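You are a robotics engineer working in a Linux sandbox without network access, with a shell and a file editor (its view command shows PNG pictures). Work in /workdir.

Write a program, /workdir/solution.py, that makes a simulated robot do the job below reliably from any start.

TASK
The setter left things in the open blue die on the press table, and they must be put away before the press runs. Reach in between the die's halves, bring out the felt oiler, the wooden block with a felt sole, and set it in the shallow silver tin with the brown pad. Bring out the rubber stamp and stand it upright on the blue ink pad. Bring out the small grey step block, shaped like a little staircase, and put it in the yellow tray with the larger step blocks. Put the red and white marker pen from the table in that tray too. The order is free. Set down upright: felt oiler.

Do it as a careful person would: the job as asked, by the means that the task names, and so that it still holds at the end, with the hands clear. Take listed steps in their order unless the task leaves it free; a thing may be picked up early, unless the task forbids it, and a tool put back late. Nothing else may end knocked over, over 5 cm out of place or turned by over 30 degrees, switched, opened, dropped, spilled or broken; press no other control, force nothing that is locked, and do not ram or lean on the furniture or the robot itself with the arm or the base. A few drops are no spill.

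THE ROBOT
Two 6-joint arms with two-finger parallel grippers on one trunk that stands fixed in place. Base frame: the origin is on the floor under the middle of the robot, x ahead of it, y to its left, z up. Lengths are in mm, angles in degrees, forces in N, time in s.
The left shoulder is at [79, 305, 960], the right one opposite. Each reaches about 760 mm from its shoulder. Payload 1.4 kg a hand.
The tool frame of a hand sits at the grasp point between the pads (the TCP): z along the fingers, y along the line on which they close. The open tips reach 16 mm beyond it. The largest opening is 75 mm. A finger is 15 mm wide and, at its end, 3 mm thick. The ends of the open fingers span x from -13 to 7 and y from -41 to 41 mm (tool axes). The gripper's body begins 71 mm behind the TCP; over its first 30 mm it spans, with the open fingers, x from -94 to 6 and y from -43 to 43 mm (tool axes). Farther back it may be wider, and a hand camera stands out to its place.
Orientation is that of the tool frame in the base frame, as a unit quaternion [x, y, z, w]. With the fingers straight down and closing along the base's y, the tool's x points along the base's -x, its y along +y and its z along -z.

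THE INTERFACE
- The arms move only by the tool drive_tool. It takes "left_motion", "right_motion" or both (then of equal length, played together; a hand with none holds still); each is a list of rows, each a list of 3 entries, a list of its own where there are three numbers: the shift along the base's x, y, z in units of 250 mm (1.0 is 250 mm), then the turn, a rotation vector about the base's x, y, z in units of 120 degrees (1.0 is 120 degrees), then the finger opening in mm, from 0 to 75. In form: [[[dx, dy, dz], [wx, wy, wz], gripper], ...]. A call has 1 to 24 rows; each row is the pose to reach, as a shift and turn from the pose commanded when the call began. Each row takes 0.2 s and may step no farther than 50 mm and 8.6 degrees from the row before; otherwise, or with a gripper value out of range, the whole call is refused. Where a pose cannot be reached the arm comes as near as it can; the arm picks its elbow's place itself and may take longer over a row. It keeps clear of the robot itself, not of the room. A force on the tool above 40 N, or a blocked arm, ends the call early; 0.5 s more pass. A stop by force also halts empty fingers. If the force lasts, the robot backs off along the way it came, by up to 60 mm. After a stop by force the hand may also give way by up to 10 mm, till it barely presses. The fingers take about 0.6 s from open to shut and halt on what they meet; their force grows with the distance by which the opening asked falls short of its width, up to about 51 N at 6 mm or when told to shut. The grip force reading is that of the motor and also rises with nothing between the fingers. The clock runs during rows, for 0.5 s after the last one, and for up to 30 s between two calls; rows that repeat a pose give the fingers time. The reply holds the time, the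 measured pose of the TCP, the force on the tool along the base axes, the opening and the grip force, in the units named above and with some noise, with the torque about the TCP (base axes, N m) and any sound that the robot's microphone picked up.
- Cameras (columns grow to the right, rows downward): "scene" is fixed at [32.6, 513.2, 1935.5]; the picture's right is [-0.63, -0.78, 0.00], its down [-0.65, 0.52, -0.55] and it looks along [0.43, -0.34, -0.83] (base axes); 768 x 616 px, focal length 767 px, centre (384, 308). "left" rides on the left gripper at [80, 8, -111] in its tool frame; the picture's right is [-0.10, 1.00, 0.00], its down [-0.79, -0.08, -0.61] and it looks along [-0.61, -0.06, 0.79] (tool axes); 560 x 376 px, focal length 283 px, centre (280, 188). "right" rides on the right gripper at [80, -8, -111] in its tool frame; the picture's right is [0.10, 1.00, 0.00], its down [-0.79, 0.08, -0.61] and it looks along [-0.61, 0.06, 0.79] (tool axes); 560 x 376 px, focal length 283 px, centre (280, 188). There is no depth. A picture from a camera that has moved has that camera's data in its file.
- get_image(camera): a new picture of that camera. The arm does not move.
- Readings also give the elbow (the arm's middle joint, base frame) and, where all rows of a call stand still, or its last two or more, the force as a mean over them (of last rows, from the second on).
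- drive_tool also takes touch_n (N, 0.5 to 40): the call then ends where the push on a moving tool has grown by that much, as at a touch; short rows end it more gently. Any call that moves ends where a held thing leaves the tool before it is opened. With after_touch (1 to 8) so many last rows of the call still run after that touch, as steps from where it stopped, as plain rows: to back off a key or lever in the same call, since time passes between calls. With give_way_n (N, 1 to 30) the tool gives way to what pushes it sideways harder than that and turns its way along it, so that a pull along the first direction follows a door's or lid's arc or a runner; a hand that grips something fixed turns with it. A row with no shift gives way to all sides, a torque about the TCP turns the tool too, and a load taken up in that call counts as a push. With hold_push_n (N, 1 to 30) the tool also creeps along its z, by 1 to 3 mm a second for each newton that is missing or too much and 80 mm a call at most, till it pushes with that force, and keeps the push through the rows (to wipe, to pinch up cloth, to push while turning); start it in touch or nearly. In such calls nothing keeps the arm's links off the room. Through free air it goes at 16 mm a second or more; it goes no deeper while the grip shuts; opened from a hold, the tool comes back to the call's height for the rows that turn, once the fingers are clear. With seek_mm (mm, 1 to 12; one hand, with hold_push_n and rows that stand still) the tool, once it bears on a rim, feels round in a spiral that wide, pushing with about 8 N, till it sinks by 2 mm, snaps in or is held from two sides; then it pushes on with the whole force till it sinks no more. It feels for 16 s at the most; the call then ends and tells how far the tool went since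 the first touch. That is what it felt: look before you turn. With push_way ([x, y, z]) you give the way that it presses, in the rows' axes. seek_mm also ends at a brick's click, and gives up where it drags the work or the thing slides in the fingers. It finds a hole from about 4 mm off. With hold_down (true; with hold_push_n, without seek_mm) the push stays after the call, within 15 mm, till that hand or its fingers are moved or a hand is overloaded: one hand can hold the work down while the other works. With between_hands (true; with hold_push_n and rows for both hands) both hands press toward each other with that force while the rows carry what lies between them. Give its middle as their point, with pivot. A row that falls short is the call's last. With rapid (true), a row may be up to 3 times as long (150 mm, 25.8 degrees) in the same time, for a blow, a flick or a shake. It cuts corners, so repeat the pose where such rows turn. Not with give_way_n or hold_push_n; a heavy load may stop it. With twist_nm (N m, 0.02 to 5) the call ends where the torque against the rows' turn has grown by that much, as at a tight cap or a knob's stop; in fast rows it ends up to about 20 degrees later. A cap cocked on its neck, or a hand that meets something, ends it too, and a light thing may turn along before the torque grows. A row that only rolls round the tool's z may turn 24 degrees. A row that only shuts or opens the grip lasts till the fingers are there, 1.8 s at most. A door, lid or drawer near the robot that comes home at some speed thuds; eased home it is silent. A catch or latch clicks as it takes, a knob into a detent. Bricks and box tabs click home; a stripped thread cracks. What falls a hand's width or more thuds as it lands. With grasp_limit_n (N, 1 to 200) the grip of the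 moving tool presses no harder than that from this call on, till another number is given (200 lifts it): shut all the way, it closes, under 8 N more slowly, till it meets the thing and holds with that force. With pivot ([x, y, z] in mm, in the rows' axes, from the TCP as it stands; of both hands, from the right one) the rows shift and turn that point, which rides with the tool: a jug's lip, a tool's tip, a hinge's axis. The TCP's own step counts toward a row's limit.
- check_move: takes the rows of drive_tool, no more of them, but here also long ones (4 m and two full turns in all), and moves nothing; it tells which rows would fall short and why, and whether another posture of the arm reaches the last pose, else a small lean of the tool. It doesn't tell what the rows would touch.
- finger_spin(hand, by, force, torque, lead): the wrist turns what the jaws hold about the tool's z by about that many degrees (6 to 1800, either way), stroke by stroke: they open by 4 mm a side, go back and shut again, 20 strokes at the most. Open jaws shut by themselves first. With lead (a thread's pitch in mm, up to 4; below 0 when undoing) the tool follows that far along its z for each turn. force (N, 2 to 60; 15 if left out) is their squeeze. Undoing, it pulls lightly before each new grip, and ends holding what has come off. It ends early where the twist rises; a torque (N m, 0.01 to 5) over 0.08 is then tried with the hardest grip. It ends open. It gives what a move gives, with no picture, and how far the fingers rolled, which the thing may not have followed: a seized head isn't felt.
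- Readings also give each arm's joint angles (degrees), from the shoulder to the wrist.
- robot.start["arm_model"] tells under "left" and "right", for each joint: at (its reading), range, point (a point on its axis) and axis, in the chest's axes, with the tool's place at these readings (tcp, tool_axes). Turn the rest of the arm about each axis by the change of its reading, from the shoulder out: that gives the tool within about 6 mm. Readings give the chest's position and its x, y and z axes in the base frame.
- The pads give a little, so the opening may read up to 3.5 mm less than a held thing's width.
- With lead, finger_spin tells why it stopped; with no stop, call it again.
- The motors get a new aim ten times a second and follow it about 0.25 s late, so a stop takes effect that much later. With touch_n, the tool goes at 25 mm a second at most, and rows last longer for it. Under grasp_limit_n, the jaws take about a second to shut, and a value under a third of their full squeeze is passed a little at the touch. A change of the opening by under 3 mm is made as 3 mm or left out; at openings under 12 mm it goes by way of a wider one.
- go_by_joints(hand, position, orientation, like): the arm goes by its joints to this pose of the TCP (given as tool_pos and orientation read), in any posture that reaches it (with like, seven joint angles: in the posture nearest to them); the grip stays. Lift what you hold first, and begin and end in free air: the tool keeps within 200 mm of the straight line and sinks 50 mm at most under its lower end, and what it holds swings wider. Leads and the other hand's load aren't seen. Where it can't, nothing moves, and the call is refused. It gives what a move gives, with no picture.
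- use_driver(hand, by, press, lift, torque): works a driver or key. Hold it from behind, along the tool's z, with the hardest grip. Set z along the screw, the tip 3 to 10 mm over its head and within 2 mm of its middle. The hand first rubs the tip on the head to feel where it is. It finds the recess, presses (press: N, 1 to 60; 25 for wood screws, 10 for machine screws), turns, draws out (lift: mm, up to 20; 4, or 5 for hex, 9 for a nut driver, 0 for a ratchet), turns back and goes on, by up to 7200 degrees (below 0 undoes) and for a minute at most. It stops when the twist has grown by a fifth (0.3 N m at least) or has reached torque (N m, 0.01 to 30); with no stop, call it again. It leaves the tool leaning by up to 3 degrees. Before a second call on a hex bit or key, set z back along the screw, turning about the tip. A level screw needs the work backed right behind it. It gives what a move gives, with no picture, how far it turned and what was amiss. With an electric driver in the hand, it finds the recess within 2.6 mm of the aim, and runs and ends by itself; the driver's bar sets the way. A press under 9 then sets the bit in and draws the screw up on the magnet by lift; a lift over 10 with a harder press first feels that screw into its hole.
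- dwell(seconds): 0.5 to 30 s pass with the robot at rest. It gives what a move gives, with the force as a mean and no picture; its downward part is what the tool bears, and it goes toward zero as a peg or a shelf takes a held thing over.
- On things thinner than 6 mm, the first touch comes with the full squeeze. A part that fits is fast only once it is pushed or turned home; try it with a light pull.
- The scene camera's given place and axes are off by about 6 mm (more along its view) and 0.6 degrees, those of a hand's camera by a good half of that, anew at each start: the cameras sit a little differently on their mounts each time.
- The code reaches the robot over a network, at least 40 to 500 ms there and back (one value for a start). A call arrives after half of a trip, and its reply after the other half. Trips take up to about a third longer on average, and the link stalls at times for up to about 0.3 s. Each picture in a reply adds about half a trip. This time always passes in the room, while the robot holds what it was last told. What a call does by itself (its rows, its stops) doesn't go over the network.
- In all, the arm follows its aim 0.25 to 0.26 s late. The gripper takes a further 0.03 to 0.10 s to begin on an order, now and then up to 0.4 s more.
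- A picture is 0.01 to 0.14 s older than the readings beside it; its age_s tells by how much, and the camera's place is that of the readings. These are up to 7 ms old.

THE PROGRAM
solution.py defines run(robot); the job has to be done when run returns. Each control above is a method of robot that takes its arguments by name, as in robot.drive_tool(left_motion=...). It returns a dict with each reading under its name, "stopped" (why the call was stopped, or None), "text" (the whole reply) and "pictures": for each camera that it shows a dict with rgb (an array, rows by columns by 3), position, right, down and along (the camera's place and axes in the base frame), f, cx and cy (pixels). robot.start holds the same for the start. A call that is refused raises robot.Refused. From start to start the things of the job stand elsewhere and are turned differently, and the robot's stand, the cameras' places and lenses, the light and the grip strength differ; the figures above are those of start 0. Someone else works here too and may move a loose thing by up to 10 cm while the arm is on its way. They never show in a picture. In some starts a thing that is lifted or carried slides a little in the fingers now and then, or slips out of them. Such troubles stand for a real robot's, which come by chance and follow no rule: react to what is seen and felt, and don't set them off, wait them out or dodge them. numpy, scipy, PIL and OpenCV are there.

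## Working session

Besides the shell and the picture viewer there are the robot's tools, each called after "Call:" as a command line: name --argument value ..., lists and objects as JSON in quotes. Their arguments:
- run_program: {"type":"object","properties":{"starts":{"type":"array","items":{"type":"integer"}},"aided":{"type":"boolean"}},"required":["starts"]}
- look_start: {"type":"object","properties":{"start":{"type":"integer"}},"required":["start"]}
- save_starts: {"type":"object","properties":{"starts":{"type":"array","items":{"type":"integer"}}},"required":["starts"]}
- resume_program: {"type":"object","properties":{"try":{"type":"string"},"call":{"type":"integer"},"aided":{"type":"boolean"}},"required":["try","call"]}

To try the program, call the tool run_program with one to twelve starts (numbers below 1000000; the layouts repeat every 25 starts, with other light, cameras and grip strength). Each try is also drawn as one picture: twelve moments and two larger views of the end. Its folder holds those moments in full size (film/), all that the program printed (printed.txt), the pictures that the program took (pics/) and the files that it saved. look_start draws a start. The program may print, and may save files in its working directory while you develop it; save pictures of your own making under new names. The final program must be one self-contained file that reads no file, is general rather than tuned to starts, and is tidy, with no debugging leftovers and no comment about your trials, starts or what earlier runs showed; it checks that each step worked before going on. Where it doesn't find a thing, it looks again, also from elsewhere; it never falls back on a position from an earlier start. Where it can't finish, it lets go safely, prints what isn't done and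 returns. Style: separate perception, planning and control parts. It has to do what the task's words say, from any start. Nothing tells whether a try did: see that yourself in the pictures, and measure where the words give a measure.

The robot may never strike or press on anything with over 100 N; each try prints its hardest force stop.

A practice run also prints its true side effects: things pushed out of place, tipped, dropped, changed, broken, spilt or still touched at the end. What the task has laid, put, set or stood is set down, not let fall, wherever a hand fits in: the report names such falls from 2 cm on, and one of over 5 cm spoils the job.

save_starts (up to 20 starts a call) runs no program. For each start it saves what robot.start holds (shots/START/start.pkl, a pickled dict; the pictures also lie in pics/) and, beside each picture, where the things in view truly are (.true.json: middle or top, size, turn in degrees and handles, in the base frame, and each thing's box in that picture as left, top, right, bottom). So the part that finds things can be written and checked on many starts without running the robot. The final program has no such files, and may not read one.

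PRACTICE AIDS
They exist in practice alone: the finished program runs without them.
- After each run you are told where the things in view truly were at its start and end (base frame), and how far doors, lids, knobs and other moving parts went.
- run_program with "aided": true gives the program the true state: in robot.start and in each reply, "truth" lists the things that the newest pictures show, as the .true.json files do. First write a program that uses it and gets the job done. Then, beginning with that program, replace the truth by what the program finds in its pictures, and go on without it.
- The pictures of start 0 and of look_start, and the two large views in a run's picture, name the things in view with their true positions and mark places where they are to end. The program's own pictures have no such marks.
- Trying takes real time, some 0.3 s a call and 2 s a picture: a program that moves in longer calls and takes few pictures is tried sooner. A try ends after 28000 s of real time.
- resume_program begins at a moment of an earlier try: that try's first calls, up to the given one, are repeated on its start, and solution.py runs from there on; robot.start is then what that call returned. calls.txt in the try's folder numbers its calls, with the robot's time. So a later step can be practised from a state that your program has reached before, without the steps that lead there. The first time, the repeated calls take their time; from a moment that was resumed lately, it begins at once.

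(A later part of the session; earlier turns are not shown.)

```bash
cd /workdir && sed -n 1561,1960p solution.py
```

```text
class FloorMap:
    """How far each point of a level surface is from its rim and from what stands on it."""

    CELL, CORNER, CELLS = 2.0, np.array([100.0, -1300.0]), (1300, 500)

    def __init__(self, bodies, level):
        free = np.zeros(self.CELLS, np.uint8)
        parts = [(body.pose.outward(solid.points), solid) for body in bodies for solid in body.shape.solids]
        for points, solid in sorted(parts, key=lambda part: part[0][:, 2].max()):
            top = points[:, 2].max()
            if top > level - 2.5 and points[:, 2].min() < level + 130:
                cv2.fillConvexPoly(free, cv2.convexHull(self._cells(points)),
                                   int(top < level + 2.5 and solid.paint != "black"))
        self.room = cv2.distanceTransform(free, cv2.DIST_L2, 3) * self.CELL

    def _cells(self, points):
        cells = ((points[..., :2] - self.CORNER) / self.CELL).round()
        return cells.astype(np.int32)

    def room_at(self, points):
        cells = self._cells(points).clip(0, np.array(self.CELLS[::-1]) - 1)
        return self.room[cells[..., 1], cells[..., 0]]


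class Planner:
    def __init__(self, room, arms):
        self.room, self.arms = room, arms

    @staticmethod
    def _free_places(kind, bodies, points, rests, least, wanted):
        """Poses at the points that leave some room around the thing, and their costs."""
        floor = FloorMap(bodies, points.p[0, 2])
        points = points[floor.room_at(points.p) > least + 8]
        poses, costs = [], []
        for (rest, cost), yaw in itertools.product(rests, range(0, 360, 15)):
            trials = points @ (Pose(R=about_z(yaw)) @ rest)
            clearance = floor.room_at(trials.outward(kind.skin)).min(-1)
            poses.append(trials[clearance > least])
            costs.append(cost + 10 * np.exp((least - clearance[clearance > least]) / wanted))
        return Pose.joined(poses), np.concatenate(costs)

    def goals(self, kind, home):
        """Sets of places at which a thing counts as put away in its home, the best set first."""
        body = self.room.things[home]
        if home is not TRAY:
            yaws = grid((0, 180) if home is INK_PAD else (0, 90, 180, 270), (-16, -8, 0, 8, 16))
            costs = (yaws[:, 1] / 8) ** 2 + 4 * (yaws[:, 0] % 180 > 0)
            return [Places(body.pose @ Pose(home.solids[0].high * UP, about_z(yaws.sum(1))), costs)]
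        rests = [kind.resting_on(sole) for sole in turns(AHEAD, np.arange(-120, 121, 10)) @ DOWN]
        rests += [rest for rest, _ in kind.rests[3:]]
        heights = np.array([rest.outward(kind.middle)[2] for rest in rests])
        rests = list(zip(rests, heights - heights.min()))
        floor, anywhere = (
            self._free_places(kind, bodies, body.pose @ Pose(grid(xs, ys, [4])), rests, 2, 6)
            for bodies, xs, ys in ((self.room.bodies(kind), range(-66, 67, 6), range(-96, 97, 4)),
                                   ([body], range(-40, 41, 20), range(-60, 61, 20))))
        return ([Places(*floor, hover=88, free=free, drop=42) for free in (10, 21, 32)]
                + [Places(*anywhere, hover=100, free=46, drop=58)])

    def waysides(self, kind, near):
        """Free places on the table at which a thing can be left for another grip."""
        points = grid(TABLE_EDGE + np.array([50, 65, 80, 110, 150, 190]), range(-900, 901, 15), [0])
        rests = [(rest, 12 * (rest.R[2, 2] < 0.9)) for rest, _ in kind.rests]
        poses, costs = self._free_places(kind, self.room.bodies(kind), self.room.press.pose @ Pose(points),
                                         rests, 8, 12)
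        return Places(poses, costs + np.linalg.norm(poses.p - near, axis=1) / 100, lean=110)

    def is_free(self, arm, pose, margin=5.0):
        """Whether the arm can take the pose with some room to spare."""
        joints = arm.joints_for(pose)
        return bool(np.isfinite(strain(arm, joints))
                    and clearances(arm, joints, arm.balls(), self.room.bodies()).min() > margin)

    def below(self, point):
        """Where a thing that falls from the point comes to lie."""
        places = level_places([self.room.press])
        places = places[places[:, 2] < max(point[2], TABLE_HEIGHT + 5)]
        return places[np.linalg.norm((places - point)[:, :2], axis=1).argmin()] + 15 * UP

    def picks(self, arm, thing, grips, most):
        """The best of the grips with which the arm can take the thing and nothing else, or None."""
        def shuts_freely(pick):
            hand = np.vstack([hand_balls(gap) for gap in np.linspace(grips.widths[pick[1]], grips.opening, 3)])
            return leeway(tools[pick[1]].outward(hand[:, :3]), hand[:, 3], bodies).min() > -1

        tools, bodies = thing.pose @ grips.poses, self.room.bodies(thing.shape)
        ranked = cheapest(arm, tools, grips.costs + 10 * ramp(tools.R[:, 2, 2], 0, 0.2), pick_poses,
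                          hand_balls(grips.opening), bodies)
        picks = list(itertools.islice(filter(shuts_freely, ranked), most))
        if not picks:
            return None
        costs, chosen = map(np.array, zip(*picks))
        return chosen_grips(grips, chosen)._replace(costs=costs)

    def placings(self, arm, kind, grips, costs, places, width):
        """The ways to set a thing down with any of the grips, best first."""
        def passing(tool):
            low = tool.shifted(places.free * UP)
            return [low, backed_off(low, 0.3), backed_off(low, 0.6), backed_off(low),
                    low.shifted(places.hover * 0.4 * UP), tool.shifted(places.hover * UP)]

        down = -np.einsum("pk,gk->pg", places.poses.R[:, 2], grips.R[..., 2])
        near = np.linalg.norm(places.poses.p - arm.linkage.points[0], axis=1)[:, None] < 720
        place, grip = np.nonzero((down > np.cos(np.radians(places.lean))) & near)
        totals = costs[grip] + places.costs[place] + 8 * (1 - down[place, grip])
        kept = thinned(totals, 120000)
        place, grip = place[kept], grip[kept]
        for cost, k in cheapest(arm, places.poses[place] @ grips[grip], totals[kept], passing,
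                                hand_balls(min(FULL_OPENING, width + RELEASE_PLAY)), self.room.bodies(kind)):
            yield Option(cost, arm, grip[k], places.poses[place[k]])

    def _options(self, thing, grips, places):
        """The ways to bring the thing to one of the places in one grip, best first."""
        def with_arm(arm):
            picks = self.picks(arm, thing, grips, 150 if len(places.poses) < 100 else 36)
            if picks:
                for option in self.placings(arm, thing.shape, picks.holds, picks.costs, places, picks.widths.max()):
                    yield option._replace(grip=Grip(*chosen_grips(picks, option.grip)))

        return heapq.merge(*map(with_arm, self.arms), key=lambda option: option.cost)

    def first_move(self, thing, grips, goals, stops):
        """The first grip of a way to the goals with so many stops on the table, or None."""
        if not stops:
            return next((option for places in goals for option in self._options(thing, grips, places)), None)
        kind, tried, plans = thing.shape, [], []
        for option in self._options(thing, grips, self.waysides(kind, goals[-1].poses.p.mean(0))):
            if any(far < 70 and angle < 35 for far, angle in map(option.place.apart, tried)):
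                continue
            tried.append(option.place)
            rest = self.first_move(Body(kind, option.place), kind.grips[0], goals, stops - 1)
            if rest:
                plans.append(option._replace(cost=option.cost + rest.cost))
            if len(plans) >= (4 if stops == 1 else 1) or len(tried) >= 16:
                break
        return min(plans, key=lambda option: option.cost, default=None)

    def next_move(self, kind, home):
        """The first grip of the plainest way to a thing's home and its number of stops, or None."""
        goals = self.goals(kind, home)
        for grips, stops in itertools.product(kind.grips, range(3)):
            move = self.first_move(self.room.things[kind], grips, goals, stops)
            if move:
                return move, stops
        return None, 0

    def lookouts(self, arm, thing, tool):
        """At most one free pose well before a grip, with as much of the thing in view as may be."""
        share, nod, sink = grid((2.0, 1.5), (0, 8, 16, 24), (0, 20, 40)).T
        poses = Pose.joined([backed_off(tool, each) for each in share]) @ Pose(R=turns(LEFT, nod))
        poses = poses.shifted(-(sink * levelness(tool))[:, None] * UP)
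        cameras = poses @ arm.mount
        sights = cameras.inverse().outward(thing.corners)
        unseen = (np.abs(sights[..., :2]) > sights[..., 2:] * (0.85, 0.56)).any(-1)
        unseen = np.mean(unseen | [self.room.press.entry(eye, thing.corners + 3 * UP) < 1 for eye in cameras.p], -1)
        flat = 1 - ramp(unit(cameras.p - thing.pose.p)[:, 2], 0.05, 0.2)
        ranked = cheapest(arm, poses, 30 * unseen + 10 * flat + nod / 8 + sink / 20 - 4 * share,
                          lambda pose: [pose], hand_balls(FULL_OPENING), self.room.bodies())
        return [poses[k] for _, k in itertools.islice(ranked, 1)]

    def viewpoints(self, target, ignoring):
        """Poses from which a hand's camera sees the point from different sides, best first, as (arm, pose)."""
        options, screens = [], self.room.bodies(ignoring)
        spots = target + np.vstack([np.eye(3), -np.eye(3)]) * (20, 20, 10)
        for arm in [arm for arm in self.arms if arm.held] or self.arms:
            pitch, yaw, distance = grid(range(-15, 80, 5), range(-90, 91, 15), range(210, 380, 32)).T
            R = pointing(pitch, yaw + heading(target - arm.linkage.points[0]))
            sight = R @ arm.mount.R @ unit(np.array([0, -0.33, 1]))
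            eyes = target - distance[:, None] * sight
            tools = Pose(eyes - R @ arm.mount.p, R)
            hidden = np.mean([np.min([body.entry(spot, eyes) for body in screens], 0) < 1 for spot in spots], 0)
            costs = (2 / np.maximum(-sight[:, 2], 0.05) + np.abs(distance - 240) / 30
                     + 6 * arm.parked + np.abs(yaw) / 30 + 30 * hidden)
            ranked = cheapest(arm, tools, costs, lambda tool: [tool, tool.shifted(-15 * UP)],
                              arm.balls(), self.room.bodies())
            options += [(cost, sight[k], arm, tools[k]) for cost, k in itertools.islice(ranked, 100)]
        views = []
        for option in sorted(options, key=lambda option: option[0]):
            if all(option[1] @ view[1] < 0.95 for view in views):
                views.append(option)
        return [view[2:] for view in views]

    def route(self, arm, goal):
        """A smooth, free path of joint angles from the arm's posture to the goal, or None."""
        start, hand, bodies = arm.joints, arm.balls(), self.room.bodies()
        random = np.random.default_rng(0)
        t = np.linspace(0, 1, 31)[:, None]
        line = start + t * (goal - start)
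        bows = np.hstack([3 * t * (1 - t) ** 2, 3 * t ** 2 * (1 - t)])
        ends = clearances(arm, line[[0, -1]], hand, bodies)
        best, first = (np.inf, None), 2 if np.isfinite(strain(arm, start)) else 9
        for spread, count in ((0, 1), (10, 30), (22, 40), (22, 40), (40, 60), (40, 60), (40, 60)):
            bends = random.normal(size=(count, 2, 6)) + random.normal(size=(count, 1, 6))
            paths = line + bows @ (bends * spread * (0.5, 0.8, 0.8, 0.8, 0.3, 0.3))
            worst = strain(arm, paths[:, first:-2]).max(1)
            paths = paths[np.isfinite(worst) | (spread == 0)]
            if not len(paths):
                continue
            tools = arm.pose_at(paths)
            gone = np.linalg.norm(np.diff(tools.p, axis=1, prepend=tools.p[:, :1]), axis=2).cumsum(1)[..., None]
            wanted = np.minimum(np.minimum(ends[0] + 0.2 * gone, ends[1] + 0.2 * (gone[:, -1:] - gone)), 22)
            slack = clearances(arm, paths, hand, bodies)
            short = (wanted - slack).max((1, 2)).clip(0)
            costs = gone[:, -1, 0] / 40 + short + np.abs(paths - line).max((1, 2)) / 10
            if arm.held:
                beyond = TABLE_EDGE + 50 - self.room.press.pose.inward(tools.p)[..., 0]
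                costs += beyond.max(1).clip(0) / 5 + tools.p[..., 2].mean(1) / 12
            costs[(slack < np.minimum(wanted - 2, 5)).any((1, 2))] = np.inf
            k = costs.argmin()
            if costs[k] < best[0]:
                best = (costs[k], paths[k], short[k])
            if best[1] is not None and best[2] < (3 if spread < 20 else 8) and (spread or not arm.held):
                break
        return best[1]


# ----------------------------------------------------------------------------
# Control: driving one arm and its fingers
# ----------------------------------------------------------------------------

class Setback(Exception):
    """A step did not work out."""


class Stopped(Setback):
    """The robot ended a move early."""


class Blocked(Setback):
    """The tool came down on something before it was at its aim."""


class Hopeless(Setback):
    """A step failed in every way that there is to take it."""


class Arm:
    """One arm.

    error holds what the pictures tell of its joints' offsets and its shift; lag is the shift
    and the turn of the latest commands that the soft joints have not followed.
    """

    ROW_LENGTH, ROW_ANGLE, MOST_ROWS = 38.0, 6.8, 22

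    def __init__(self, robot, side):
        self.robot, self.side, self.mirror = robot, side, 1 if side == "left" else -1
        chest = Pose(robot.start["chest position"], np.array(robot.start["chest axes"]).T)
        self.linkage = Linkage(robot.start["arm_model"][side], chest)
        self.error, self.covariance = np.zeros(9), np.diag([1.5] + [1.7] * 5 + [7, 7, 3]) ** 2
        self.mount = self.stated_mount = self.held = self.lost_at = None
        self.mount_quality, self.opening, self.parked = -1.0, FULL_OPENING, False
        self._note(robot.start)
        self.last_seen, self.lag = self.reading, np.zeros((2, 3))

    def _note(self, reply):
        self.reading = np.array(reply[f"{self.side}_joint angles"])[JOINTS]
        self.gap = float(np.clip(reply[f"{self.side}_finger_gap"], 0, FULL_OPENING))
        self.force = np.array(reply[f"{self.side}_contact_force"])

    @property
    def joints(self):
        return self.reading + self.error[:6]

    @property
    def pose(self):
        return self.pose_at(self.joints)

    @property
    def bears(self):
        """Whether the tool is pushed up by more than the joints' friction accounts for."""
        return self.force[2] > (6.5 if self.held else 10)

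    def pose_at(self, joints):
        return self.linkage.forward(joints).shifted(self.error[6:])

    def joints_for(self, poses):
        return self.linkage.inverse(poses.shifted(-self.error[6:]))

    def balls(self):
        """Balls that fill the hand and what it holds, in the tool frame."""
        if not self.held:
            return hand_balls(self.gap)
        skin = self.held.pose.outward(self.held.shape.skin[::2])
        return np.vstack([hand_balls(self.gap), np.c_[skin, np.full(len(skin), 3.0)]])

    def balls_at(self, joints, hand):
        middles, radii = self.linkage.balls(joints, hand)
        return middles + self.error[6:], radii

    def note_camera(self, stated):
        """Take the posture from a picture; gives how far the camera has crept since."""
        crept = np.linalg.norm((self.linkage.forward(self.reading) @ self.stated_mount).p - stated.p)
        self.reading = self.linkage.inverse(stated @ self.stated_mount.inverse())
        return crept

    def camera_guess(self):
        """The camera's pose; it grows less sure as the arm moves between pictures."""
        doubt = 0.25 + 0.75 * ramp(np.abs(self.reading - self.last_seen).max(), 0, 60)
        self.covariance = self.covariance + np.diag(doubt * np.array([0.6] * 6 + [1.5] * 3)) ** 2
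        self.last_seen, camera = self.reading, self.pose @ self.mount
        twists = np.vstack([self.linkage.twists(self.joints, camera.p - self.error[6:]), np.eye(3, 6)])
        return Guess(camera, twists, self.covariance)

    def correct(self, change, covariance):
        self.error, self.covariance = self.error + change, covariance

    def rest(self, seconds):
        self._note(self.robot.dwell(seconds=seconds))

    def _drive(self, shifts, spins, **options):
        """One call; tells whether it ran to its end, and not just to a touch or the end of the arm's reach."""
        rows = [[(shift / 250).tolist(), (spin / 120).tolist(), float(self.opening)]
                for shift, spin in zip(shifts, spins)]
        start = self.pose
        try:
            reply = self.robot.drive_tool(**{f"{self.side}_motion": rows}, **options)
        except self.robot.Refused as refusal:
            raise Setback(f"the robot refused a move ({refusal})") from None
        self._note(reply)
        whole = not reply["stopped"] and "out of reach" not in reply["text"]
        self.lag = (self.lag + (shifts[-1], spins[-1]) - start.offset(self.pose)) * whole
        touched = "touch_n" in options and "as was asked" in (reply["stopped"] or "")
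        if self.held and reply["stopped"] and not touched:
            self.rest(1.0)
        if self.held and self.gap < 8:
            lost, self.held, self.lost_at = self.held.shape, None, self.pose.p
            raise Setback(f"the {lost.name} slipped out of the fingers")
        if reply["stopped"] and not touched:
            raise Stopped(f"the {self.side} arm was stopped ({reply['stopped']})")
        return whole

    def follow(self, path, pace=1.0, **options):
        """Go along a path of joint angles, easing in and out of every call."""
        self.parked = False
        path = path - self.error[:6]
        poses = self.linkage.forward(path)
        steps = poses[:-1].inverse() @ poses[1:]
        lengths, angles = Pose().apart(steps)
        effort = np.r_[0, np.maximum(lengths / self.ROW_LENGTH, angles / self.ROW_ANGLE).cumsum()]
        rows = max(2.0, effort[-1] * np.pi / 2 / pace + 1)
        calls = int(np.ceil(rows / self.MOST_ROWS))
        eased = (1 - np.cos(np.linspace(0, np.pi, int(np.ceil(rows / calls)) + 1))) / 2
        for call in range(calls):
            marks = effort[-1] * (call + np.r_[eased, 1, 1]) / calls
            poses = self.linkage.forward(np.transpose([np.interp(marks, effort, angle) for angle in path.T]))
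            if not self._drive(*poses[0].offset(poses[1:]), **options):
                return False
        return True

    def slide(self, target, pace=0.6, share=1.0, **options):
        """Move the tool in a straight line, by a share of the way to the target."""
        start = self.pose
        shift, spin = start.offset(target)
        shares = np.linspace(0, share, 9)
        path = self.joints_for(Pose(start.p + shares[:, None] * shift,
                                    np.array([turn(each * spin) for each in shares]) @ start.R))
        path = path[np.logical_and.accumulate(np.isfinite(path).all(1))]
        if len(path) < 2:
            raise Setback(f"the {self.side} arm cannot reach that far")
        return self.follow(path, pace, **options)

    def ease_off(self):
        """Take back the part of the command that the tool has not followed."""
        rows = np.clip((np.linalg.norm(self.lag, axis=1) / (8, 2)).max(), 2, self.MOST_ROWS)
        shares = np.r_[np.linspace(0, 1, int(rows) + 1)[1:], 1][:, None]
        self._drive(shares * -self.lag[0], shares * -self.lag[1])

    def settle(self, target, within=2.5):
        """Go to the target and work off what the soft joints leave; after an overshoot, in smaller steps."""
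        self.lag, share = np.zeros((2, 3)), 1.0
        for _ in range(7):
            if max(self.pose.apart(target)) < within:
                break
            way = target.p - self.pose.p
            self.slide(target, share=share)
            if (self.pose.p - target.p) @ way > 0.6 * way @ way:
                share = max(0.6 * share, 0.35)
            if self.bears and self.pose.p[2] > target.p[2] + within:
                self.ease_off()
                raise Blocked(f"something is in the way of the {self.side} hand")
        if self.pose.apart(target)[0] > within + 10:
            self.ease_off()
            raise Setback(f"the {self.side} arm does not get to its aim")

    def lift(self, height):
        """Raise the tool; under a load the joints give, so that it follows only after some steps."""
        start, aim = self.pose, raised(self.pose, height + 8)
        for _ in range(16):
            with contextlib.suppress(Stopped):
                self.slide(aim, pace=0.4)
            if self.pose.p[2] > start.p[2] + height:
                return
            aim = self.pose.shifted(raised(start, 10).p - start.p)
        raise Setback(f"the {self.side} hand does not come up")

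    def lower(self, target, beyond):
        """Lower the tool until it bears on something, at most so far beyond the target."""
```

```bash
cd /workdir && sed -n 1961,2345p solution.py
```

```text
        stalls, self.lag = 0, np.zeros((2, 3))
        for _ in range(10):
            height = self.pose.p[2]
            free = self.slide(target.shifted((min(height - target.p[2], 0) - 7) * UP), touch_n=14.0)
            above = self.pose.p[2] - target.p[2]
            stalls = 0 if height - self.pose.p[2] > 2 else stalls + (1 if free and above > 3 else 3)
            if stalls >= 3 or above < -beyond or self.bears:
                break

    def set_fingers(self, opening, **options):
        self.opening = opening
        self._drive(np.zeros((3, 3)), np.zeros((3, 3)), **options)


# ----------------------------------------------------------------------------
# The job
# ----------------------------------------------------------------------------

HOMES = {PEN: TRAY, BLOCK: TRAY, OILER: TIN, STAMP: INK_PAD}
PARKING_HEIGHT = TABLE_HEIGHT + 115
MOST_SETBACKS = 8
MOST_SLIDE = 35.0


def is_home(thing, home):
    """Whether a thing lies in the tray, or stands upright on the pad that is meant for it."""
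    if home.shape is TRAY:
        return bool(within(thing.middle, home))
    pose, pad = home.pose.inverse() @ thing.pose, home.shape.solids[0]
    sole = pose.outward(thing.shape.corners[thing.shape.corners[:, 2] < 5])
    return bool(pose.R[2, 2] > 0.98 and abs(pose.p[2] - pad.high[2]) < 8
                and (np.abs(sole[:, :2]) < pad.high[:2] + 3).all())


def level_pose(kind, pose, bodies):
    """The pose into which a thing settles when it is let go there."""
    rest = max((rest for rest, _ in kind.rests), key=lambda rest: rest.R[2] @ pose.R[2])
    middle, R = pose.outward(kind.middle), pose.R @ rest.R.T
    places = level_places(bodies)
    places = places[np.linalg.norm((places - middle)[:, :2], axis=1) < 30]
    bottom = pose.outward(kind.corners)[:, 2].min()
    level = places[np.abs(places[:, 2] - bottom).argmin(), 2] if len(places) else bottom
    return Pose([*middle[:2], level], about_z(heading(R[:, 0]))) @ rest


class Job:
    def __init__(self, robot):
        self.arms = [Arm(robot, side) for side in ("left", "right")]
        self.eyes = Eyes(robot, self.arms)
        self.room = self.planner = None

    # -- moving about

    def parking_joints(self, arm):
        """A posture with the hand swung out to the side, out of the scene camera's way."""
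        yaw = 80 * arm.mirror
        place = (arm.linkage.points[0] + 250 * about_z(yaw)[:, 0]) * (1, 1, 0) + PARKING_HEIGHT * UP
        return arm.joints_for(Pose(place, pointing(5, yaw)))

    def travel(self, arm, joints):
        path = self.planner.route(arm, joints)
        if path is None:
            raise Setback(f"there is no free way for the {arm.side} arm")
        if not arm.follow(path, 0.7 if arm.held else 1.0) and arm.pose.apart(arm.pose_at(joints))[0] > 30:
            raise Setback(f"the {arm.side} arm does not get to its aim")

    def park(self, arms):
        for arm in arms:
            if not arm.parked:
                self.travel(arm, self.parking_joints(arm))
                arm.parked = True

    def go(self, arm, pose):
        """Bring a hand to a pose in free air, with the other arm out of its way."""
        self.park([other for other in self.arms if other is not arm])
        self.travel(arm, arm.joints_for(pose))
        arm.settle(pose, 12)

    # -- looking

    def prepare(self):
        """Swing the arms aside, learn how the cameras sit, and find the press."""
        for arm in self.arms:
            if arm.gap < FULL_OPENING - 2:
                arm.set_fingers(FULL_OPENING)
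            if arm.pose.p[2] < PARKING_HEIGHT - 10:
                arm.slide(arm.pose.shifted((PARKING_HEIGHT - arm.pose.p[2]) * UP), pace=1.0)
            self.eyes.learn_mount(arm)
            arm.follow(np.linspace(arm.joints, self.parking_joints(arm), 20))
            arm.parked = True
            if arm.mount_quality < 0.7:
                self.eyes.learn_mount(arm)
        if not any(self.eyes.find_press() for _ in range(3)):
            raise Setback("the press is not in view")
        self.room = self.eyes.room
        self.planner = Planner(self.room, self.arms)

    def survey(self):
        """Park the hands, check the places of all things in the scene picture and look for missing ones."""
        for arm in self.arms:
            for _ in range(3):
                try:
                    self.park([arm])
                except Setback:
                    with contextlib.suppress(Setback):
                        self.withdraw(arm)
        self.eyes.remember_scene([kind for kind in LOOSE if kind.key and kind not in self.room.things])

    def look_at(self, kind, lead):
        """Point a hand's camera at the lead's first place; gives the thing's match, None without a view."""
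        views = self.planner.viewpoints(lead.places[0] + 15 * UP, kind)
        if not views:
            return None
        arm, pose = views[min(lead.side, len(views) - 1)]
        self.go(arm, pose)
        return self.eyes.look_from_hand(arm, [kind], lead).get(kind, NO_MATCH)

    def is_certain(self, kind, result, side=0):
        """Whether a match holds; a weak one has to be borne out at the same place from another side."""
        things, sure = self.room.things, 0.68 if kind.key else SURE
        holds = result.good and result.quality >= sure
        for side in (side, 1 - side):
            if result.good and not holds:
                place = things[kind].middle
                result = self.look_at(kind, Lead(place[None] - 15 * UP, side=side)) or result
                holds = result.good and (result.quality >= sure or np.linalg.norm(things[kind].middle - place) < 25)
        if not holds:
            things.pop(kind, None)
        return holds

    def tour(self, kind, lead):
        """Look at the places of a lead in their order; tells whether the thing was found."""
        places = lead.places
        for _ in range(lead.looks):
            if not len(places):
                break
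            distances = np.linalg.norm(places - places[0], axis=1)
            result = self.look_at(kind, lead._replace(places=places[distances < 200]))
            if result and self.is_certain(kind, result, 1 - lead.side):
                return True
            places = self.eyes.unseen(places[distances > 40]) if result else places[distances > 80]
        return False

    def locate(self, kind):
        """Find a thing: where it should be, else by the scene camera, else on a tour."""
        room = self.room
        if kind in room.last_places:
            hints = [] if kind in room.dropped else [room.last_places[kind]]
        else:
            hints = room.press.pose.outward(grid([95], (-100, 0, 100), [DIE_HEIGHT])) if kind in IN_DIE else []
        if any(self.tour(kind, Lead(room.unmistakable(kind, room.places_for(kind, hint, 200)))) for hint in hints):
            return
        self.park([arm for arm in self.arms if not arm.held])
        if self.is_certain(kind, self.eyes.look_over_scene([kind] if kind.key else []).get(kind, NO_MATCH)):
            return
        room.handled.add(kind)
        if not any(self.tour(kind, lead) for lead in self.eyes.leads(kind)):
            raise Hopeless(f"the {kind.name} is nowhere to be seen")

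    # -- handling

    def aim(self, arm, kind, grip):
        """Bring the open hand before a thing, looking at it on the way; gives the pose to grip in."""
        planned = self.room.things[kind].pose
        tool, arm.opening = planned @ grip.pose, grip.opening
        seen = False
        for lookout in self.planner.lookouts(arm, self.room.things[kind], tool) + [None]:
            self.go(arm, backed_off(tool) if lookout is None else lookout)
            seen |= kind in self.eyes.look_from_hand(arm, [kind])
            if kind not in self.room.things or (lookout is None and not seen):
                self.room.forget(kind)
                raise Setback(f"the {kind.name} is not where it was")
            pose = self.room.things[kind].pose
            distance, angle = planned.apart(pose)
            if distance > 20 or angle > 12:
                raise Setback(f"the {kind.name} lies otherwise than was planned for")
            tool = pose @ grip.pose
        return tool

    def pick(self, arm, kind, grip):
        """Take a thing with the given grip and draw it out into free air."""
        tool = self.aim(arm, kind, grip)
        arm.settle(backed_off(tool, 0.55))
        self.room.handled.add(kind)
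        if kind is PEN:
            arm.settle(backed_off(tool, 0.14), 3)
            arm.lower(tool, 8)
        else:
            arm.settle(tool)
        arm.set_fingers(0, grasp_limit_n=kind.squeeze)
        if not max(8, grip.width - 19) < arm.gap < grip.width + 19:
            self.room.forget(kind)
            raise Setback(f"the fingers missed the {kind.name}")
        tool = arm.pose
        self.room.vacated.append(self.room.things.pop(kind))
        self.room.dropped.discard(kind)
        aimed = tool.inverse() @ self.room.vacated[-1].pose @ grip.pose
        arm.held = Body(kind, aimed.shifted(-aimed.p[1] * LEFT) @ grip.hold.inverse())
        arm.lift(12)
        arm.settle(backed_off(tool), 10)

    def placing(self, arm, goals, wish=None):
        """The best tool pose at which the held thing rests at one of the goals, with its set."""
        nods = np.array([0, -4, 4, -8, 8])
        grips = arm.held.pose.inverse() @ Pose(R=turns(LEFT, nods))
        for places in (places for places in goals if len(places.poses)):
            if wish is not None:
                distance, angle = (wish @ arm.held.pose).apart(places.poses)
                places = places._replace(costs=places.costs + np.minimum((distance + angle) / 6, 14))
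            for option in self.planner.placings(arm, arm.held.shape, grips, (nods / 2) ** 2, places, arm.gap):
                return option.place @ grips[option.grip], places
        return None, None

    def descend(self, arm, tool, hover):
        """Lower the held thing until it bears; gives how far above the tool's aim that is."""
        arm.settle(tool.shifted(hover * UP), 4)
        with contextlib.suppress(Blocked):
            arm.settle(tool.shifted((hover - 42) * UP))
            arm.lower(tool, 14)
            arm.ease_off()
        return arm.pose.p[2] - tool.p[2]

    def put_down(self, arm, find_goals, look):
        """Carry the held thing over one of the goals, look again, and set it down.

        If it bears too early it may have slid, so it is raised and looked at once more.
        Tells whether there was a place for it.
        """
        kind, allowance = arm.held.shape, 0
        tool, places = self.placing(arm, find_goals())
        for _ in range(5):
            if tool is None:
                return False
            self.go(arm, tool.shifted(places.hover * UP))
            look()
            before, (tool, places) = tool, self.placing(arm, find_goals(), tool)
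            if tool is not None and np.less(before.apart(tool), (30, 20)).all():
                if self.descend(arm, tool, places.hover) < max(places.drop, allowance):
                    self.release(arm)
                    return True
                arm.lift(25)
                allowance = MOST_SLIDE
        raise Setback(f"the {kind.name} does not come to rest in its place")

    def release(self, arm):
        kind, tool = arm.held.shape, arm.pose
        self.room.put(kind, level_pose(kind, tool @ arm.held.pose, self.room.bodies()))
        arm.held = None
        arm.set_fingers(min(FULL_OPENING, arm.gap + RELEASE_PLAY + 3))
        arm.slide(backed_off(tool), pace=0.45)
        arm.set_fingers(FULL_OPENING)

    def carry_home(self, arm):
        """Set the held thing down in its home and look at it; tells whether the grip allowed that."""
        kind = arm.held.shape
        home = HOMES[kind]

        def look():
            if home not in self.eyes.look_from_hand(arm, [home]):
                self.room.forget(home)
                self.locate(home)

        if not self.put_down(arm, lambda: self.planner.goals(kind, home), look):
            return False
        if home is TRAY:
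            self.eyes.look_from_hand(arm)
        elif kind not in self.eyes.look_from_hand(arm, [kind]):
            self.room.forget(kind)
        return True

    def carry_aside(self, arm, wish):
        """Set the held thing down on the free table, as like the wished pose as may be."""
        kind = arm.held.shape

        def goals():
            places = self.planner.waysides(kind, wish.p)
            distance, angle = wish.apart(places.poses)
            places = places._replace(costs=places.costs + distance / 15 + angle / 8)
            return [places, places._replace(free=14, drop=30)]

        def look():
            self.eyes.look_from_hand(arm)
            self.eyes.look_over_scene()

        if not self.put_down(arm, goals, look):
            raise Setback(f"there is no room to set the {kind.name} down")

    def withdraw(self, arm):
        """Draw a hand that is among the things back into free air."""
        if not arm.held and arm.opening < 10:
            arm.set_fingers(min(FULL_OPENING, arm.gap + 30))
        if arm.pose.p[2] < TABLE_HEIGHT + 80 or not self.planner.is_free(arm, arm.pose, 12):
            for pose in (backed_off(arm.pose), arm.pose.shifted(50 * UP), backed_off(arm.pose, 0.5)):
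                if np.isfinite(strain(arm, arm.joints_for(pose))):
                    arm.slide(pose)
                    break
        if not arm.held and arm.opening < FULL_OPENING:
            arm.set_fingers(FULL_OPENING)

    # -- the steps of the job

    def is_done(self, kind):
        things = self.room.things
        return kind in things and HOMES[kind] in things and is_home(things[kind], things[HOMES[kind]])

    def advance(self, kind):
        """Take the next step that brings a thing nearer to its home; what is still held comes first."""
        holder = next((arm for arm in self.arms if arm.held), None)
        home = HOMES[holder.held.shape if holder else kind]
        if home not in self.room.things:
            self.locate(home)
        elif holder:
            if not self.carry_home(holder):
                self.carry_aside(holder, Pose(self.room.things[home].pose.p))
        elif kind not in self.room.things:
            self.locate(kind)
        else:
            self.fetch(kind, home)

    def fetch(self, kind, home):
        """Pick a thing up; if no grip leads straight to its home, leave it on the table for a better one."""
        move, stops = self.planner.next_move(kind, home)
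        if not move:
            self.room.forget(kind)
            raise Setback(f"no grip brings the {kind.name} to the {home.name}")
        self.pick(move.arm, kind, move.grip)
        if stops:
            self.carry_aside(move.arm, move.place)

    def put_away(self, kind):
        """Bring one thing to its home, over stops on the table where one grip won't do."""
        setbacks = 0
        for _ in range(MOST_SETBACKS + 10):
            if self.is_done(kind) or setbacks > MOST_SETBACKS:
                break
            try:
                self.advance(kind)
            except Setback as setback:
                print(f"Setback: {setback}.")
                setbacks += MOST_SETBACKS / 2 if isinstance(setback, Hopeless) else 1
                self.recover(kind)
        self.empty_hands()

    def recover(self, kind):
        for arm in self.arms:
            if not arm.parked:
                with contextlib.suppress(Setback):
                    self.withdraw(arm)
            if arm.lost_at is not None:
                self.room.last_places[kind], arm.lost_at = self.planner.below(arm.lost_at), None
                self.room.dropped.add(kind)

    def empty_hands(self):
        """Set down whatever is still held, wherever that can be done."""
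        for arm in self.arms:
            for _ in range(2):
                if arm.held:
                    with contextlib.suppress(Setback):
                        self.carry_aside(arm, Pose(self.planner.below(arm.pose.p)))
            if arm.held:
                with contextlib.suppress(Setback):
                    arm.lower(arm.pose.shifted((TABLE_HEIGHT - arm.pose.p[2]) * UP), 0)
                    arm.ease_off()
                with contextlib.suppress(Setback):
                    if arm.held:
                        self.release(arm)


def run(robot):
    job = Job(robot)
    try:
        job.prepare()
    except Setback as setback:
        print(f"Nothing is done: {setback}.")
        return
    job.survey()
    for kind in CARRIED * 2:
        if not job.is_done(kind):
            job.put_away(kind)
            job.survey()
    left = [kind for kind in CARRIED if not job.is_done(kind)]
    for kind in left:
        print(f"Not done: the {kind.name} is not in its place, the {HOMES[kind].name}.")
    if not left:
        print("All four things are put away.")
```

Call:
run_program --starts '[308,309,310,311,312,313,314,315]' --aided false

```text
start 308: the program ran to its end; ended at 581 s after 242 calls; force stops 0; side effects: none; picture: runs/026_start308/film.png
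truly, at the start (base frame, mm): felt oiler middle [737.0, -120.0, 1133.0], turned -90.0 degrees; oil tin top [433.0, -42.0, 904.0], turned 66.0 degrees; rubber stamp middle [740.0, -220.0, 1149.0], turned -90.0 degrees; small step block middle [740.0, -330.0, 1127.0], turned -90.0 degrees; parts tray middle [441.0, -465.0, 937.0], turned -101.0 degrees; marker pen middle [553.0, -154.0, 909.0], turned 95.0 degrees; ink pad middle [432.0, -236.0, 908.0], turned -102.0 degrees; large step block middle [399.0, -419.0, 924.0], turned -106.0 degrees; oil pad tin middle [433.0, -42.0, 908.0], turned 66.0 degrees; large step block middle [478.0, -434.0, 924.0], turned -93.0 degrees; large step block middle [385.0, -492.0, 924.0], turned -102.0 degrees; large step block middle [463.0, -508.0, 924.0], turned -94.0 degrees; front heel block middle [662.0, 205.0, 909.0], turned -90.0 degrees; strap clamp middle [660.0, 400.0, 910.0], turned -86.0 degrees; front die strap middle [662.0, 140.0, 928.0], turned -90.0 degrees; clamp nut middle [662.0, 122.0, 946.0], turned -90.0 degrees
truly, at the end (base frame, mm): felt oiler middle [432.0, -42.0, 935.0], turned -114.0 degrees; oil tin top [433.0, -42.0, 904.0], turned 66.0 degrees; rubber stamp middle [408.0, -227.0, 953.0], turned -103.0 degrees; ink pad top [397.0, -229.0, 914.0], turned -102.0 degrees; small step block middle [438.0, -440.0, 920.0], turned -106.0 degrees; parts tray middle [441.0, -465.0, 937.0], turned -101.0 degrees; marker pen middle [507.0, -485.0, 912.0], turned -101.0 degrees; large step block middle [385.0, -492.0, 924.0], turned -102.0 degrees; large step block middle [399.0, -418.0, 924.0], turned -106.0 degrees; large step block middle [460.0, -507.0, 924.0], turned -91.0 degrees; large step block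 middle [479.0, -435.0, 924.0], turned -91.0 degrees; ink pad middle [433.0, -236.0, 908.0], turned -102.0 degrees
truly, parts that move: die lifter pad slides from 0 (shut) to 52 (open) mm: -0 at the start, -0 to -0 on the way, -0 at the end
All four things are put away.

start 309: the program ran to its end; ended at 583 s after 218 calls; force stops 0; side effects: none; picture: runs/026_start309/film.png
truly, at the start (base frame, mm): felt oiler middle [737.0, -120.0, 1133.0], turned -90.0 degrees; oil tin top [421.0, -46.0, 904.0], turned 99.0 degrees; rubber stamp middle [740.0, -220.0, 1149.0], turned -90.0 degrees; ink pad top [450.0, -215.0, 914.0], turned 72.0 degrees; small step block middle [740.0, -330.0, 1127.0], turned -90.0 degrees; parts tray middle [450.0, -450.0, 937.0], turned -90.0 degrees; marker pen middle [563.0, -230.0, 909.0], turned 109.0 degrees; ink pad middle [416.0, -204.0, 908.0], turned 72.0 degrees; large step block middle [480.0, -488.0, 924.0], turned -83.0 degrees; oil pad tin middle [421.0, -46.0, 908.0], turned 99.0 degrees; strap clamp middle [660.0, 400.0, 910.0], turned -86.0 degrees; front heel block middle [662.0, 205.0, 909.0], turned -90.0 degrees; front die strap middle [662.0, 140.0, 928.0], turned -90.0 degrees; clamp nut middle [662.0, 122.0, 946.0], turned -90.0 degrees; hex key middle [650.0, 600.0, 902.0], turned -80.0 degrees
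truly, at the end (base frame, mm): felt oiler middle [420.0, -46.0, 935.0], turned -81.0 degrees; oil tin top [421.0, -46.0, 904.0], turned 99.0 degrees; rubber stamp middle [454.0, -217.0, 953.0], turned -108.0 degrees; ink pad top [450.0, -215.0, 914.0], turned 72.0 degrees; small step block middle [449.0, -433.0, 920.0], turned -105.0 degrees; parts tray middle [451.0, -450.0, 937.0], turned -90.0 degrees; marker pen middle [543.0, -455.0, 913.0], turned 91.0 degrees; large step block middle [401.0, -488.0, 924.0], turned -91.0 degrees; large step block middle [401.0, -413.0, 924.0], turned -95.0 degrees; large step block middle [481.0, -488.0, 924.0], turned -83.0 degrees; large step block middle [472.0, -411.0, 924.0], turned -82.0 degrees
truly, parts that move: die lifter pad slides from 0 (shut) to 52 (open) mm: -0 at the start, -0 to -0 on the way, -0 at the end
Setback: the right arm does not get to its aim.
All four things are put away.

start 310: the program ran to its end; ended at 573 s after 216 calls; force stops 0; side effects: small step block was let fall 2 cm into its place; picture: runs/026_start310/film.png
truly, at the start (base frame, mm): felt oiler middle [737.0, -120.0, 1133.0], turned -90.0 degrees; oil tin top [442.0, -41.0, 904.0], turned 112.0 degrees; rubber stamp middle [740.0, -220.0, 1149.0], turned -90.0 degrees; ink pad top [446.0, -210.0, 914.0], turned 112.0 degrees; small step block middle [740.0, -330.0, 1127.0], turned -90.0 degrees; parts tray middle [450.0, -450.0, 937.0], turned -90.0 degrees; marker pen middle [572.0, -166.0, 909.0], turned 124.0 degrees; large step block middle [400.0, -488.0, 924.0], turned -91.0 degrees; large step block middle [400.0, -413.0, 924.0], turned -95.0 degrees; large step block middle [480.0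, -488.0, 924.0], turned -83.0 degrees; large step block middle [480.0, -413.0, 924.0], turned -81.0 degrees; ink pad middle [412.0, -223.0, 908.0], turned 112.0 degrees; strap clamp middle [660.0, 400.0, 910.0], turned -86.0 degrees; front heel block middle [662.0, 205.0, 909.0], turned -90.0 degrees; oil pad tin middle [442.0, -41.0, 908.0], turned 112.0 degrees; front die strap middle [662.0, 140.0, 928.0], turned -90.0 degrees
truly, at the end (base frame, mm): felt oiler middle [441.0, -42.0, 935.0], turned -73.0 degrees; oil tin top [442.0, -41.0, 904.0], turned 112.0 degrees; rubber stamp middle [457.0, -204.0, 953.0], turned -68.0 degrees; ink pad top [446.0, -210.0, 914.0], turned 112.0 degrees; small step block middle [362.0, -464.0, 921.0], turned -86.0 degrees; parts tray middle [450.0, -450.0, 937.0], turned -90.0 degrees; marker pen middle [442.0, -448.0, 914.0], turned 91.0 degrees; large step block middle [401.0, -491.0, 924.0], turned -89.0 degrees; large step block middle [397.0, -413.0, 924.0], turned -98.0 degrees; large step block middle [480.0, -488.0, 924.0], turned -83.0 degrees; large step block middle [480.0, -413.0, 924.0], turned -81.0 degrees
truly, parts that move: die lifter pad slides from 0 (shut) to 52 (open) mm: -0 at the start, -0 to -0 on the way, -0 at the end
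Setback: the fingers missed the marker pen.
All four things are put away.

start 311: the program ran to its end; ended at 541 s after 207 calls; force stops 0; side effects: none; picture: runs/026_start311/film.png
truly, at the start (base frame, mm): felt oiler middle [687.0, 30.0, 1133.0], turned -90.0 degrees; oil tin top [390.0, 100.0, 904.0], turned -90.0 degrees; rubber stamp middle [690.0, -70.0, 1149.0], turned -90.0 degrees; ink pad top [398.0, -78.0, 914.0], turned 79.0 degrees; small step block middle [690.0, -180.0, 1127.0], turned -90.0 degrees; parts tray middle [410.0, -263.0, 937.0], turned -77.0 degrees; marker pen middle [486.0, 100.0, 909.0], turned -83.0 degrees; oil pad tin middle [390.0, 100.0, 908.0], turned -90.0 degrees; large step block middle [353.0, -238.0, 924.0], turned -82.0 degrees; large step block middle [448.0, -293.0, 924.0], turned -70.0 degrees; clamp nut middle [612.0, 272.0, 946.0], turned -90.0 degrees; large step block middle [431.0, -220.0, 924.0], turned -68.0 degrees; front die strap middle [612.0, 290.0, 928.0], turned -90.0 degrees; front heel block middle [612.0, 355.0, 909.0], turned -90.0 degrees; ink pad middle [362.0, -71.0, 908.0], turned 79.0 degrees; strap clamp middle [610.0, 550.0, 910.0], turned -86.0 degrees
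truly, at the end (base frame, mm): felt oiler middle [386.0, 98.0, 935.0], turned -90.0 degrees; oil tin top [390.0, 100.0, 904.0], turned -90.0 degrees; rubber stamp middle [399.0, -76.0, 953.0], turned -99.0 degrees; ink pad top [398.0, -78.0, 914.0], turned 79.0 degrees; small step block middle [404.0, -278.0, 925.0], turned -30.0 degrees; parts tray middle [410.0, -263.0, 937.0], turned -77.0 degrees; marker pen middle [490.0, -252.0, 914.0], turned -92.0 degrees; large step block middle [370.0, -311.0, 924.0], turned -78.0 degrees; large step block middle [353.0, -238.0, 924.0], turned -82.0 degrees; large step block middle [453.0, -296.0, 924.0], turned -73.0 degrees
truly, parts that move: die lifter pad slides from 0 (shut) to 52 (open) mm: -0 at the start, -0 to -0 on the way, -0 at the end
Setback: the right arm does not get to its aim.
All four things are put away.

start 312: the program ran to its end; ended at 653 s after 231 calls; force stops 0; side effects: none; picture: runs/026_start312/film.png
truly, at the start (base frame, mm): felt oiler middle [687.0, 230.0, 1133.0], turned -90.0 degrees; oil tin top [381.0, 308.0, 904.0], turned 73.0 degrees; rubber stamp middle [690.0, 130.0, 1149.0], turned -90.0 degrees; ink pad top [407.0, 149.0, 914.0], turned 96.0 degrees; small step block middle [690.0, 20.0, 1127.0], turned -90.0 degrees; parts tray middle [400.0, -100.0, 937.0], turned -90.0 degrees; marker pen middle [502.0, 146.0, 909.0], turned 79.0 degrees; oil pad tin middle [381.0, 308.0, 908.0], turned 73.0 degrees; ink pad middle [371.0, 145.0, 908.0], turned 96.0 degrees; large step block middle [350.0, -138.0, 924.0], turned -91.0 degrees; clamp nut middle [612.0, 472.0, 946.0], turned -90.0 degrees; front die strap middle [612.0, 490.0, 928.0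], turned -90.0 degrees; large step block middle [430.0, -138.0, 924.0], turned -83.0 degrees; large step block middle [350.0, -63.0, 924.0], turned -95.0 degrees; large step block middle [430.0, -63.0, 924.0], turned -81.0 degrees
truly, at the end (base frame, mm): felt oiler middle [380.0, 306.0, 935.0], turned -108.0 degrees; rubber stamp middle [406.0, 145.0, 953.0], turned -85.0 degrees; ink pad top [407.0, 149.0, 914.0], turned 96.0 degrees; small step block middle [388.0, -81.0, 920.0], turned -96.0 degrees; parts tray middle [402.0, -100.0, 937.0], turned -90.0 degrees; marker pen middle [499.0, -102.0, 912.0], turned 91.0 degrees; oil pad tin middle [381.0, 308.0, 908.0], turned 73.0 degrees
truly, parts that move: die lifter pad slides from 0 (shut) to 52 (open) mm: -0 at the start, -0 to -0 on the way, -0 at the end
Setback: the small step block slipped out of the fingers.
All four things are put away.

start 313: the program ran to its end; ended at 585 s after 233 calls; force stops 0; side effects: none; picture: runs/026_start313/film.png
truly, at the start (base frame, mm): felt oiler middle [737.0, -120.0, 1133.0], turned -90.0 degrees; oil tin top [440.0, -50.0, 904.0], turned -90.0 degrees; rubber stamp middle [740.0, -220.0, 1149.0], turned -90.0 degrees; ink pad top [425.0, -191.0, 914.0], turned -142.0 degrees; small step block middle [740.0, -330.0, 1127.0], turned -90.0 degrees; parts tray middle [450.0, -450.0, 937.0], turned -90.0 degrees; marker pen middle [592.0, -185.0, 909.0], turned 121.0 degrees; large step block middle [400.0, -413.0, 924.0], turned -95.0 degrees; ink pad middle [447.0, -220.0, 908.0], turned -142.0 degrees; large step block middle [480.0, -413.0, 924.0], turned -81.0 degrees; large step block middle [400.0, -488.0, 924.0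], turned -91.0 degrees; large step block middle [480.0, -488.0, 924.0], turned -83.0 degrees; oil pad tin middle [440.0, -50.0, 908.0], turned -90.0 degrees; front heel block middle [662.0, 205.0, 909.0], turned -90.0 degrees; strap clamp middle [660.0, 400.0, 910.0], turned -86.0 degrees; front die strap middle [662.0, 140.0, 928.0], turned -90.0 degrees
truly, at the end (base frame, mm): felt oiler middle [438.0, -52.0, 935.0], turned -92.0 degrees; oil tin top [440.0, -50.0, 904.0], turned -90.0 degrees; rubber stamp middle [426.0, -190.0, 953.0], turned -133.0 degrees; ink pad top [425.0, -191.0, 914.0], turned -142.0 degrees; small step block middle [442.0, -423.0, 920.0], turned -87.0 degrees; parts tray middle [452.0, -450.0, 937.0], turned -90.0 degrees; marker pen middle [534.0, -456.0, 913.0], turned 90.0 degrees; large step block middle [401.0, -487.0, 924.0], turned -91.0 degrees; large step block middle [401.0, -412.0, 924.0], turned -95.0 degrees; large step block middle [481.0, -487.0, 924.0], turned -83.0 degrees; large step block middle [474.0, -411.0, 924.0], turned -87.0 degrees
truly, parts that move: die lifter pad slides from 0 (shut) to 52 (open) mm: -0 at the start, -0 to -0 on the way, -0 at the end
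Setback: the felt oiler lies otherwise than was planned for.
All four things are put away.

start 314: the program ran to its end; ended at 640 s after 245 calls; force stops 0; side effects: none; picture: runs/026_start314/film.png
truly, at the start (base frame, mm): felt oiler middle [687.0, 230.0, 1133.0], turned -90.0 degrees; oil tin top [395.0, 303.0, 904.0], turned 28.0 degrees; rubber stamp middle [690.0, 130.0, 1149.0], turned -90.0 degrees; ink pad top [354.0, 130.0, 914.0], turned -90.0 degrees; small step block middle [690.0, 20.0, 1127.0], turned -90.0 degrees; parts tray middle [411.0, -47.0, 937.0], turned -81.0 degrees; marker pen middle [539.0, 197.0, 909.0], turned -88.0 degrees; oil pad tin middle [395.0, 303.0, 908.0], turned 28.0 degrees; ink pad middle [390.0, 130.0, 908.0], turned -90.0 degrees; large step block middle [435.0, -5.0, 924.0], turned -72.0 degrees; clamp nut middle [612.0, 472.0, 946.0], turned -90.0 degrees; front die strap middle [612.0, 490.0, 928.0], turned -90.0 degrees; large step block middle [368.0, -92.0, 924.0], turned -82.0 degrees; front heel block middle [612.0, 555.0, 909.0], turned -90.0 degrees; large step block middle [447.0, -79.0, 924.0], turned -74.0 degrees
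truly, at the end (base frame, mm): felt oiler middle [395.0, 302.0, 935.0], turned -153.0 degrees; oil tin top [395.0, 303.0, 904.0], turned 28.0 degrees; rubber stamp middle [357.0, 125.0, 953.0], turned -91.0 degrees; ink pad top [354.0, 130.0, 914.0], turned -90.0 degrees; small step block middle [483.0, -34.0, 921.0], turned -141.0 degrees; parts tray middle [411.0, -47.0, 937.0], turned -81.0 degrees; marker pen middle [402.0, -27.0, 949.0], turned -79.0 degrees; oil pad tin middle [395.0, 303.0, 908.0], turned 28.0 degrees
truly, parts that move: die lifter pad slides from 0 (shut) to 52 (open) mm: -0 at the start, -0 to -0 on the way, -0 at the end
Setback: the small step block slipped out of the fingers.
All four things are put away.

start 315: the program ran to its end; ended at 586 s after 208 calls; force stops 0; side effects: none; picture: runs/026_start315/film.png
truly, at the start (base frame, mm): felt oiler middle [687.0, 130.0, 1133.0], turned -90.0 degrees; oil tin top [406.0, 199.0, 904.0], turned 80.0 degrees; rubber stamp middle [690.0, 30.0, 1149.0], turned -90.0 degrees; ink pad top [408.0, 27.0, 914.0], turned 93.0 degrees; small step block middle [690.0, -80.0, 1127.0], turned -90.0 degrees; parts tray middle [400.0, -200.0, 937.0], turned -90.0 degrees; marker pen middle [508.0, -1.0, 909.0], turned 92.0 degrees; oil pad tin middle [406.0, 199.0, 908.0], turned 80.0 degrees; large step block middle [350.0, -238.0, 924.0], turned -91.0 degrees; ink pad middle [372.0, 25.0, 908.0], turned 93.0 degrees; large step block middle [430.0, -238.0, 924.0], turned -83.0 degrees; clamp nut middle [612.0, 372.0, 946.0], turned -90.0 degrees; large step block middle [350.0, -163.0, 924.0], turned -95.0 degrees; front die strap middle [612.0, 390.0, 928.0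], turned -90.0 degrees; front heel block middle [612.0, 455.0, 909.0], turned -90.0 degrees; large step block middle [430.0, -163.0, 924.0], turned -81.0 degrees
truly, at the end (base frame, mm): felt oiler middle [405.0, 198.0, 935.0], turned -101.0 degrees; oil tin top [406.0, 199.0, 904.0], turned 80.0 degrees; rubber stamp middle [410.0, 22.0, 953.0], turned -90.0 degrees; ink pad top [408.0, 27.0, 914.0], turned 93.0 degrees; small step block middle [487.0, -191.0, 920.0], turned -89.0 degrees; parts tray middle [400.0, -200.0, 937.0], turned -90.0 degrees; marker pen middle [390.0, -204.0, 912.0], turned 91.0 degrees; large step block middle [350.0, -238.0, 924.0], turned -91.0 degrees
truly, parts that move: die lifter pad slides from 0 (shut) to 52 (open) mm: -0 at the start, -0 to -0 on the way, -0 at the end
Setback: the fingers missed the marker pen.
All four things are put away.
```

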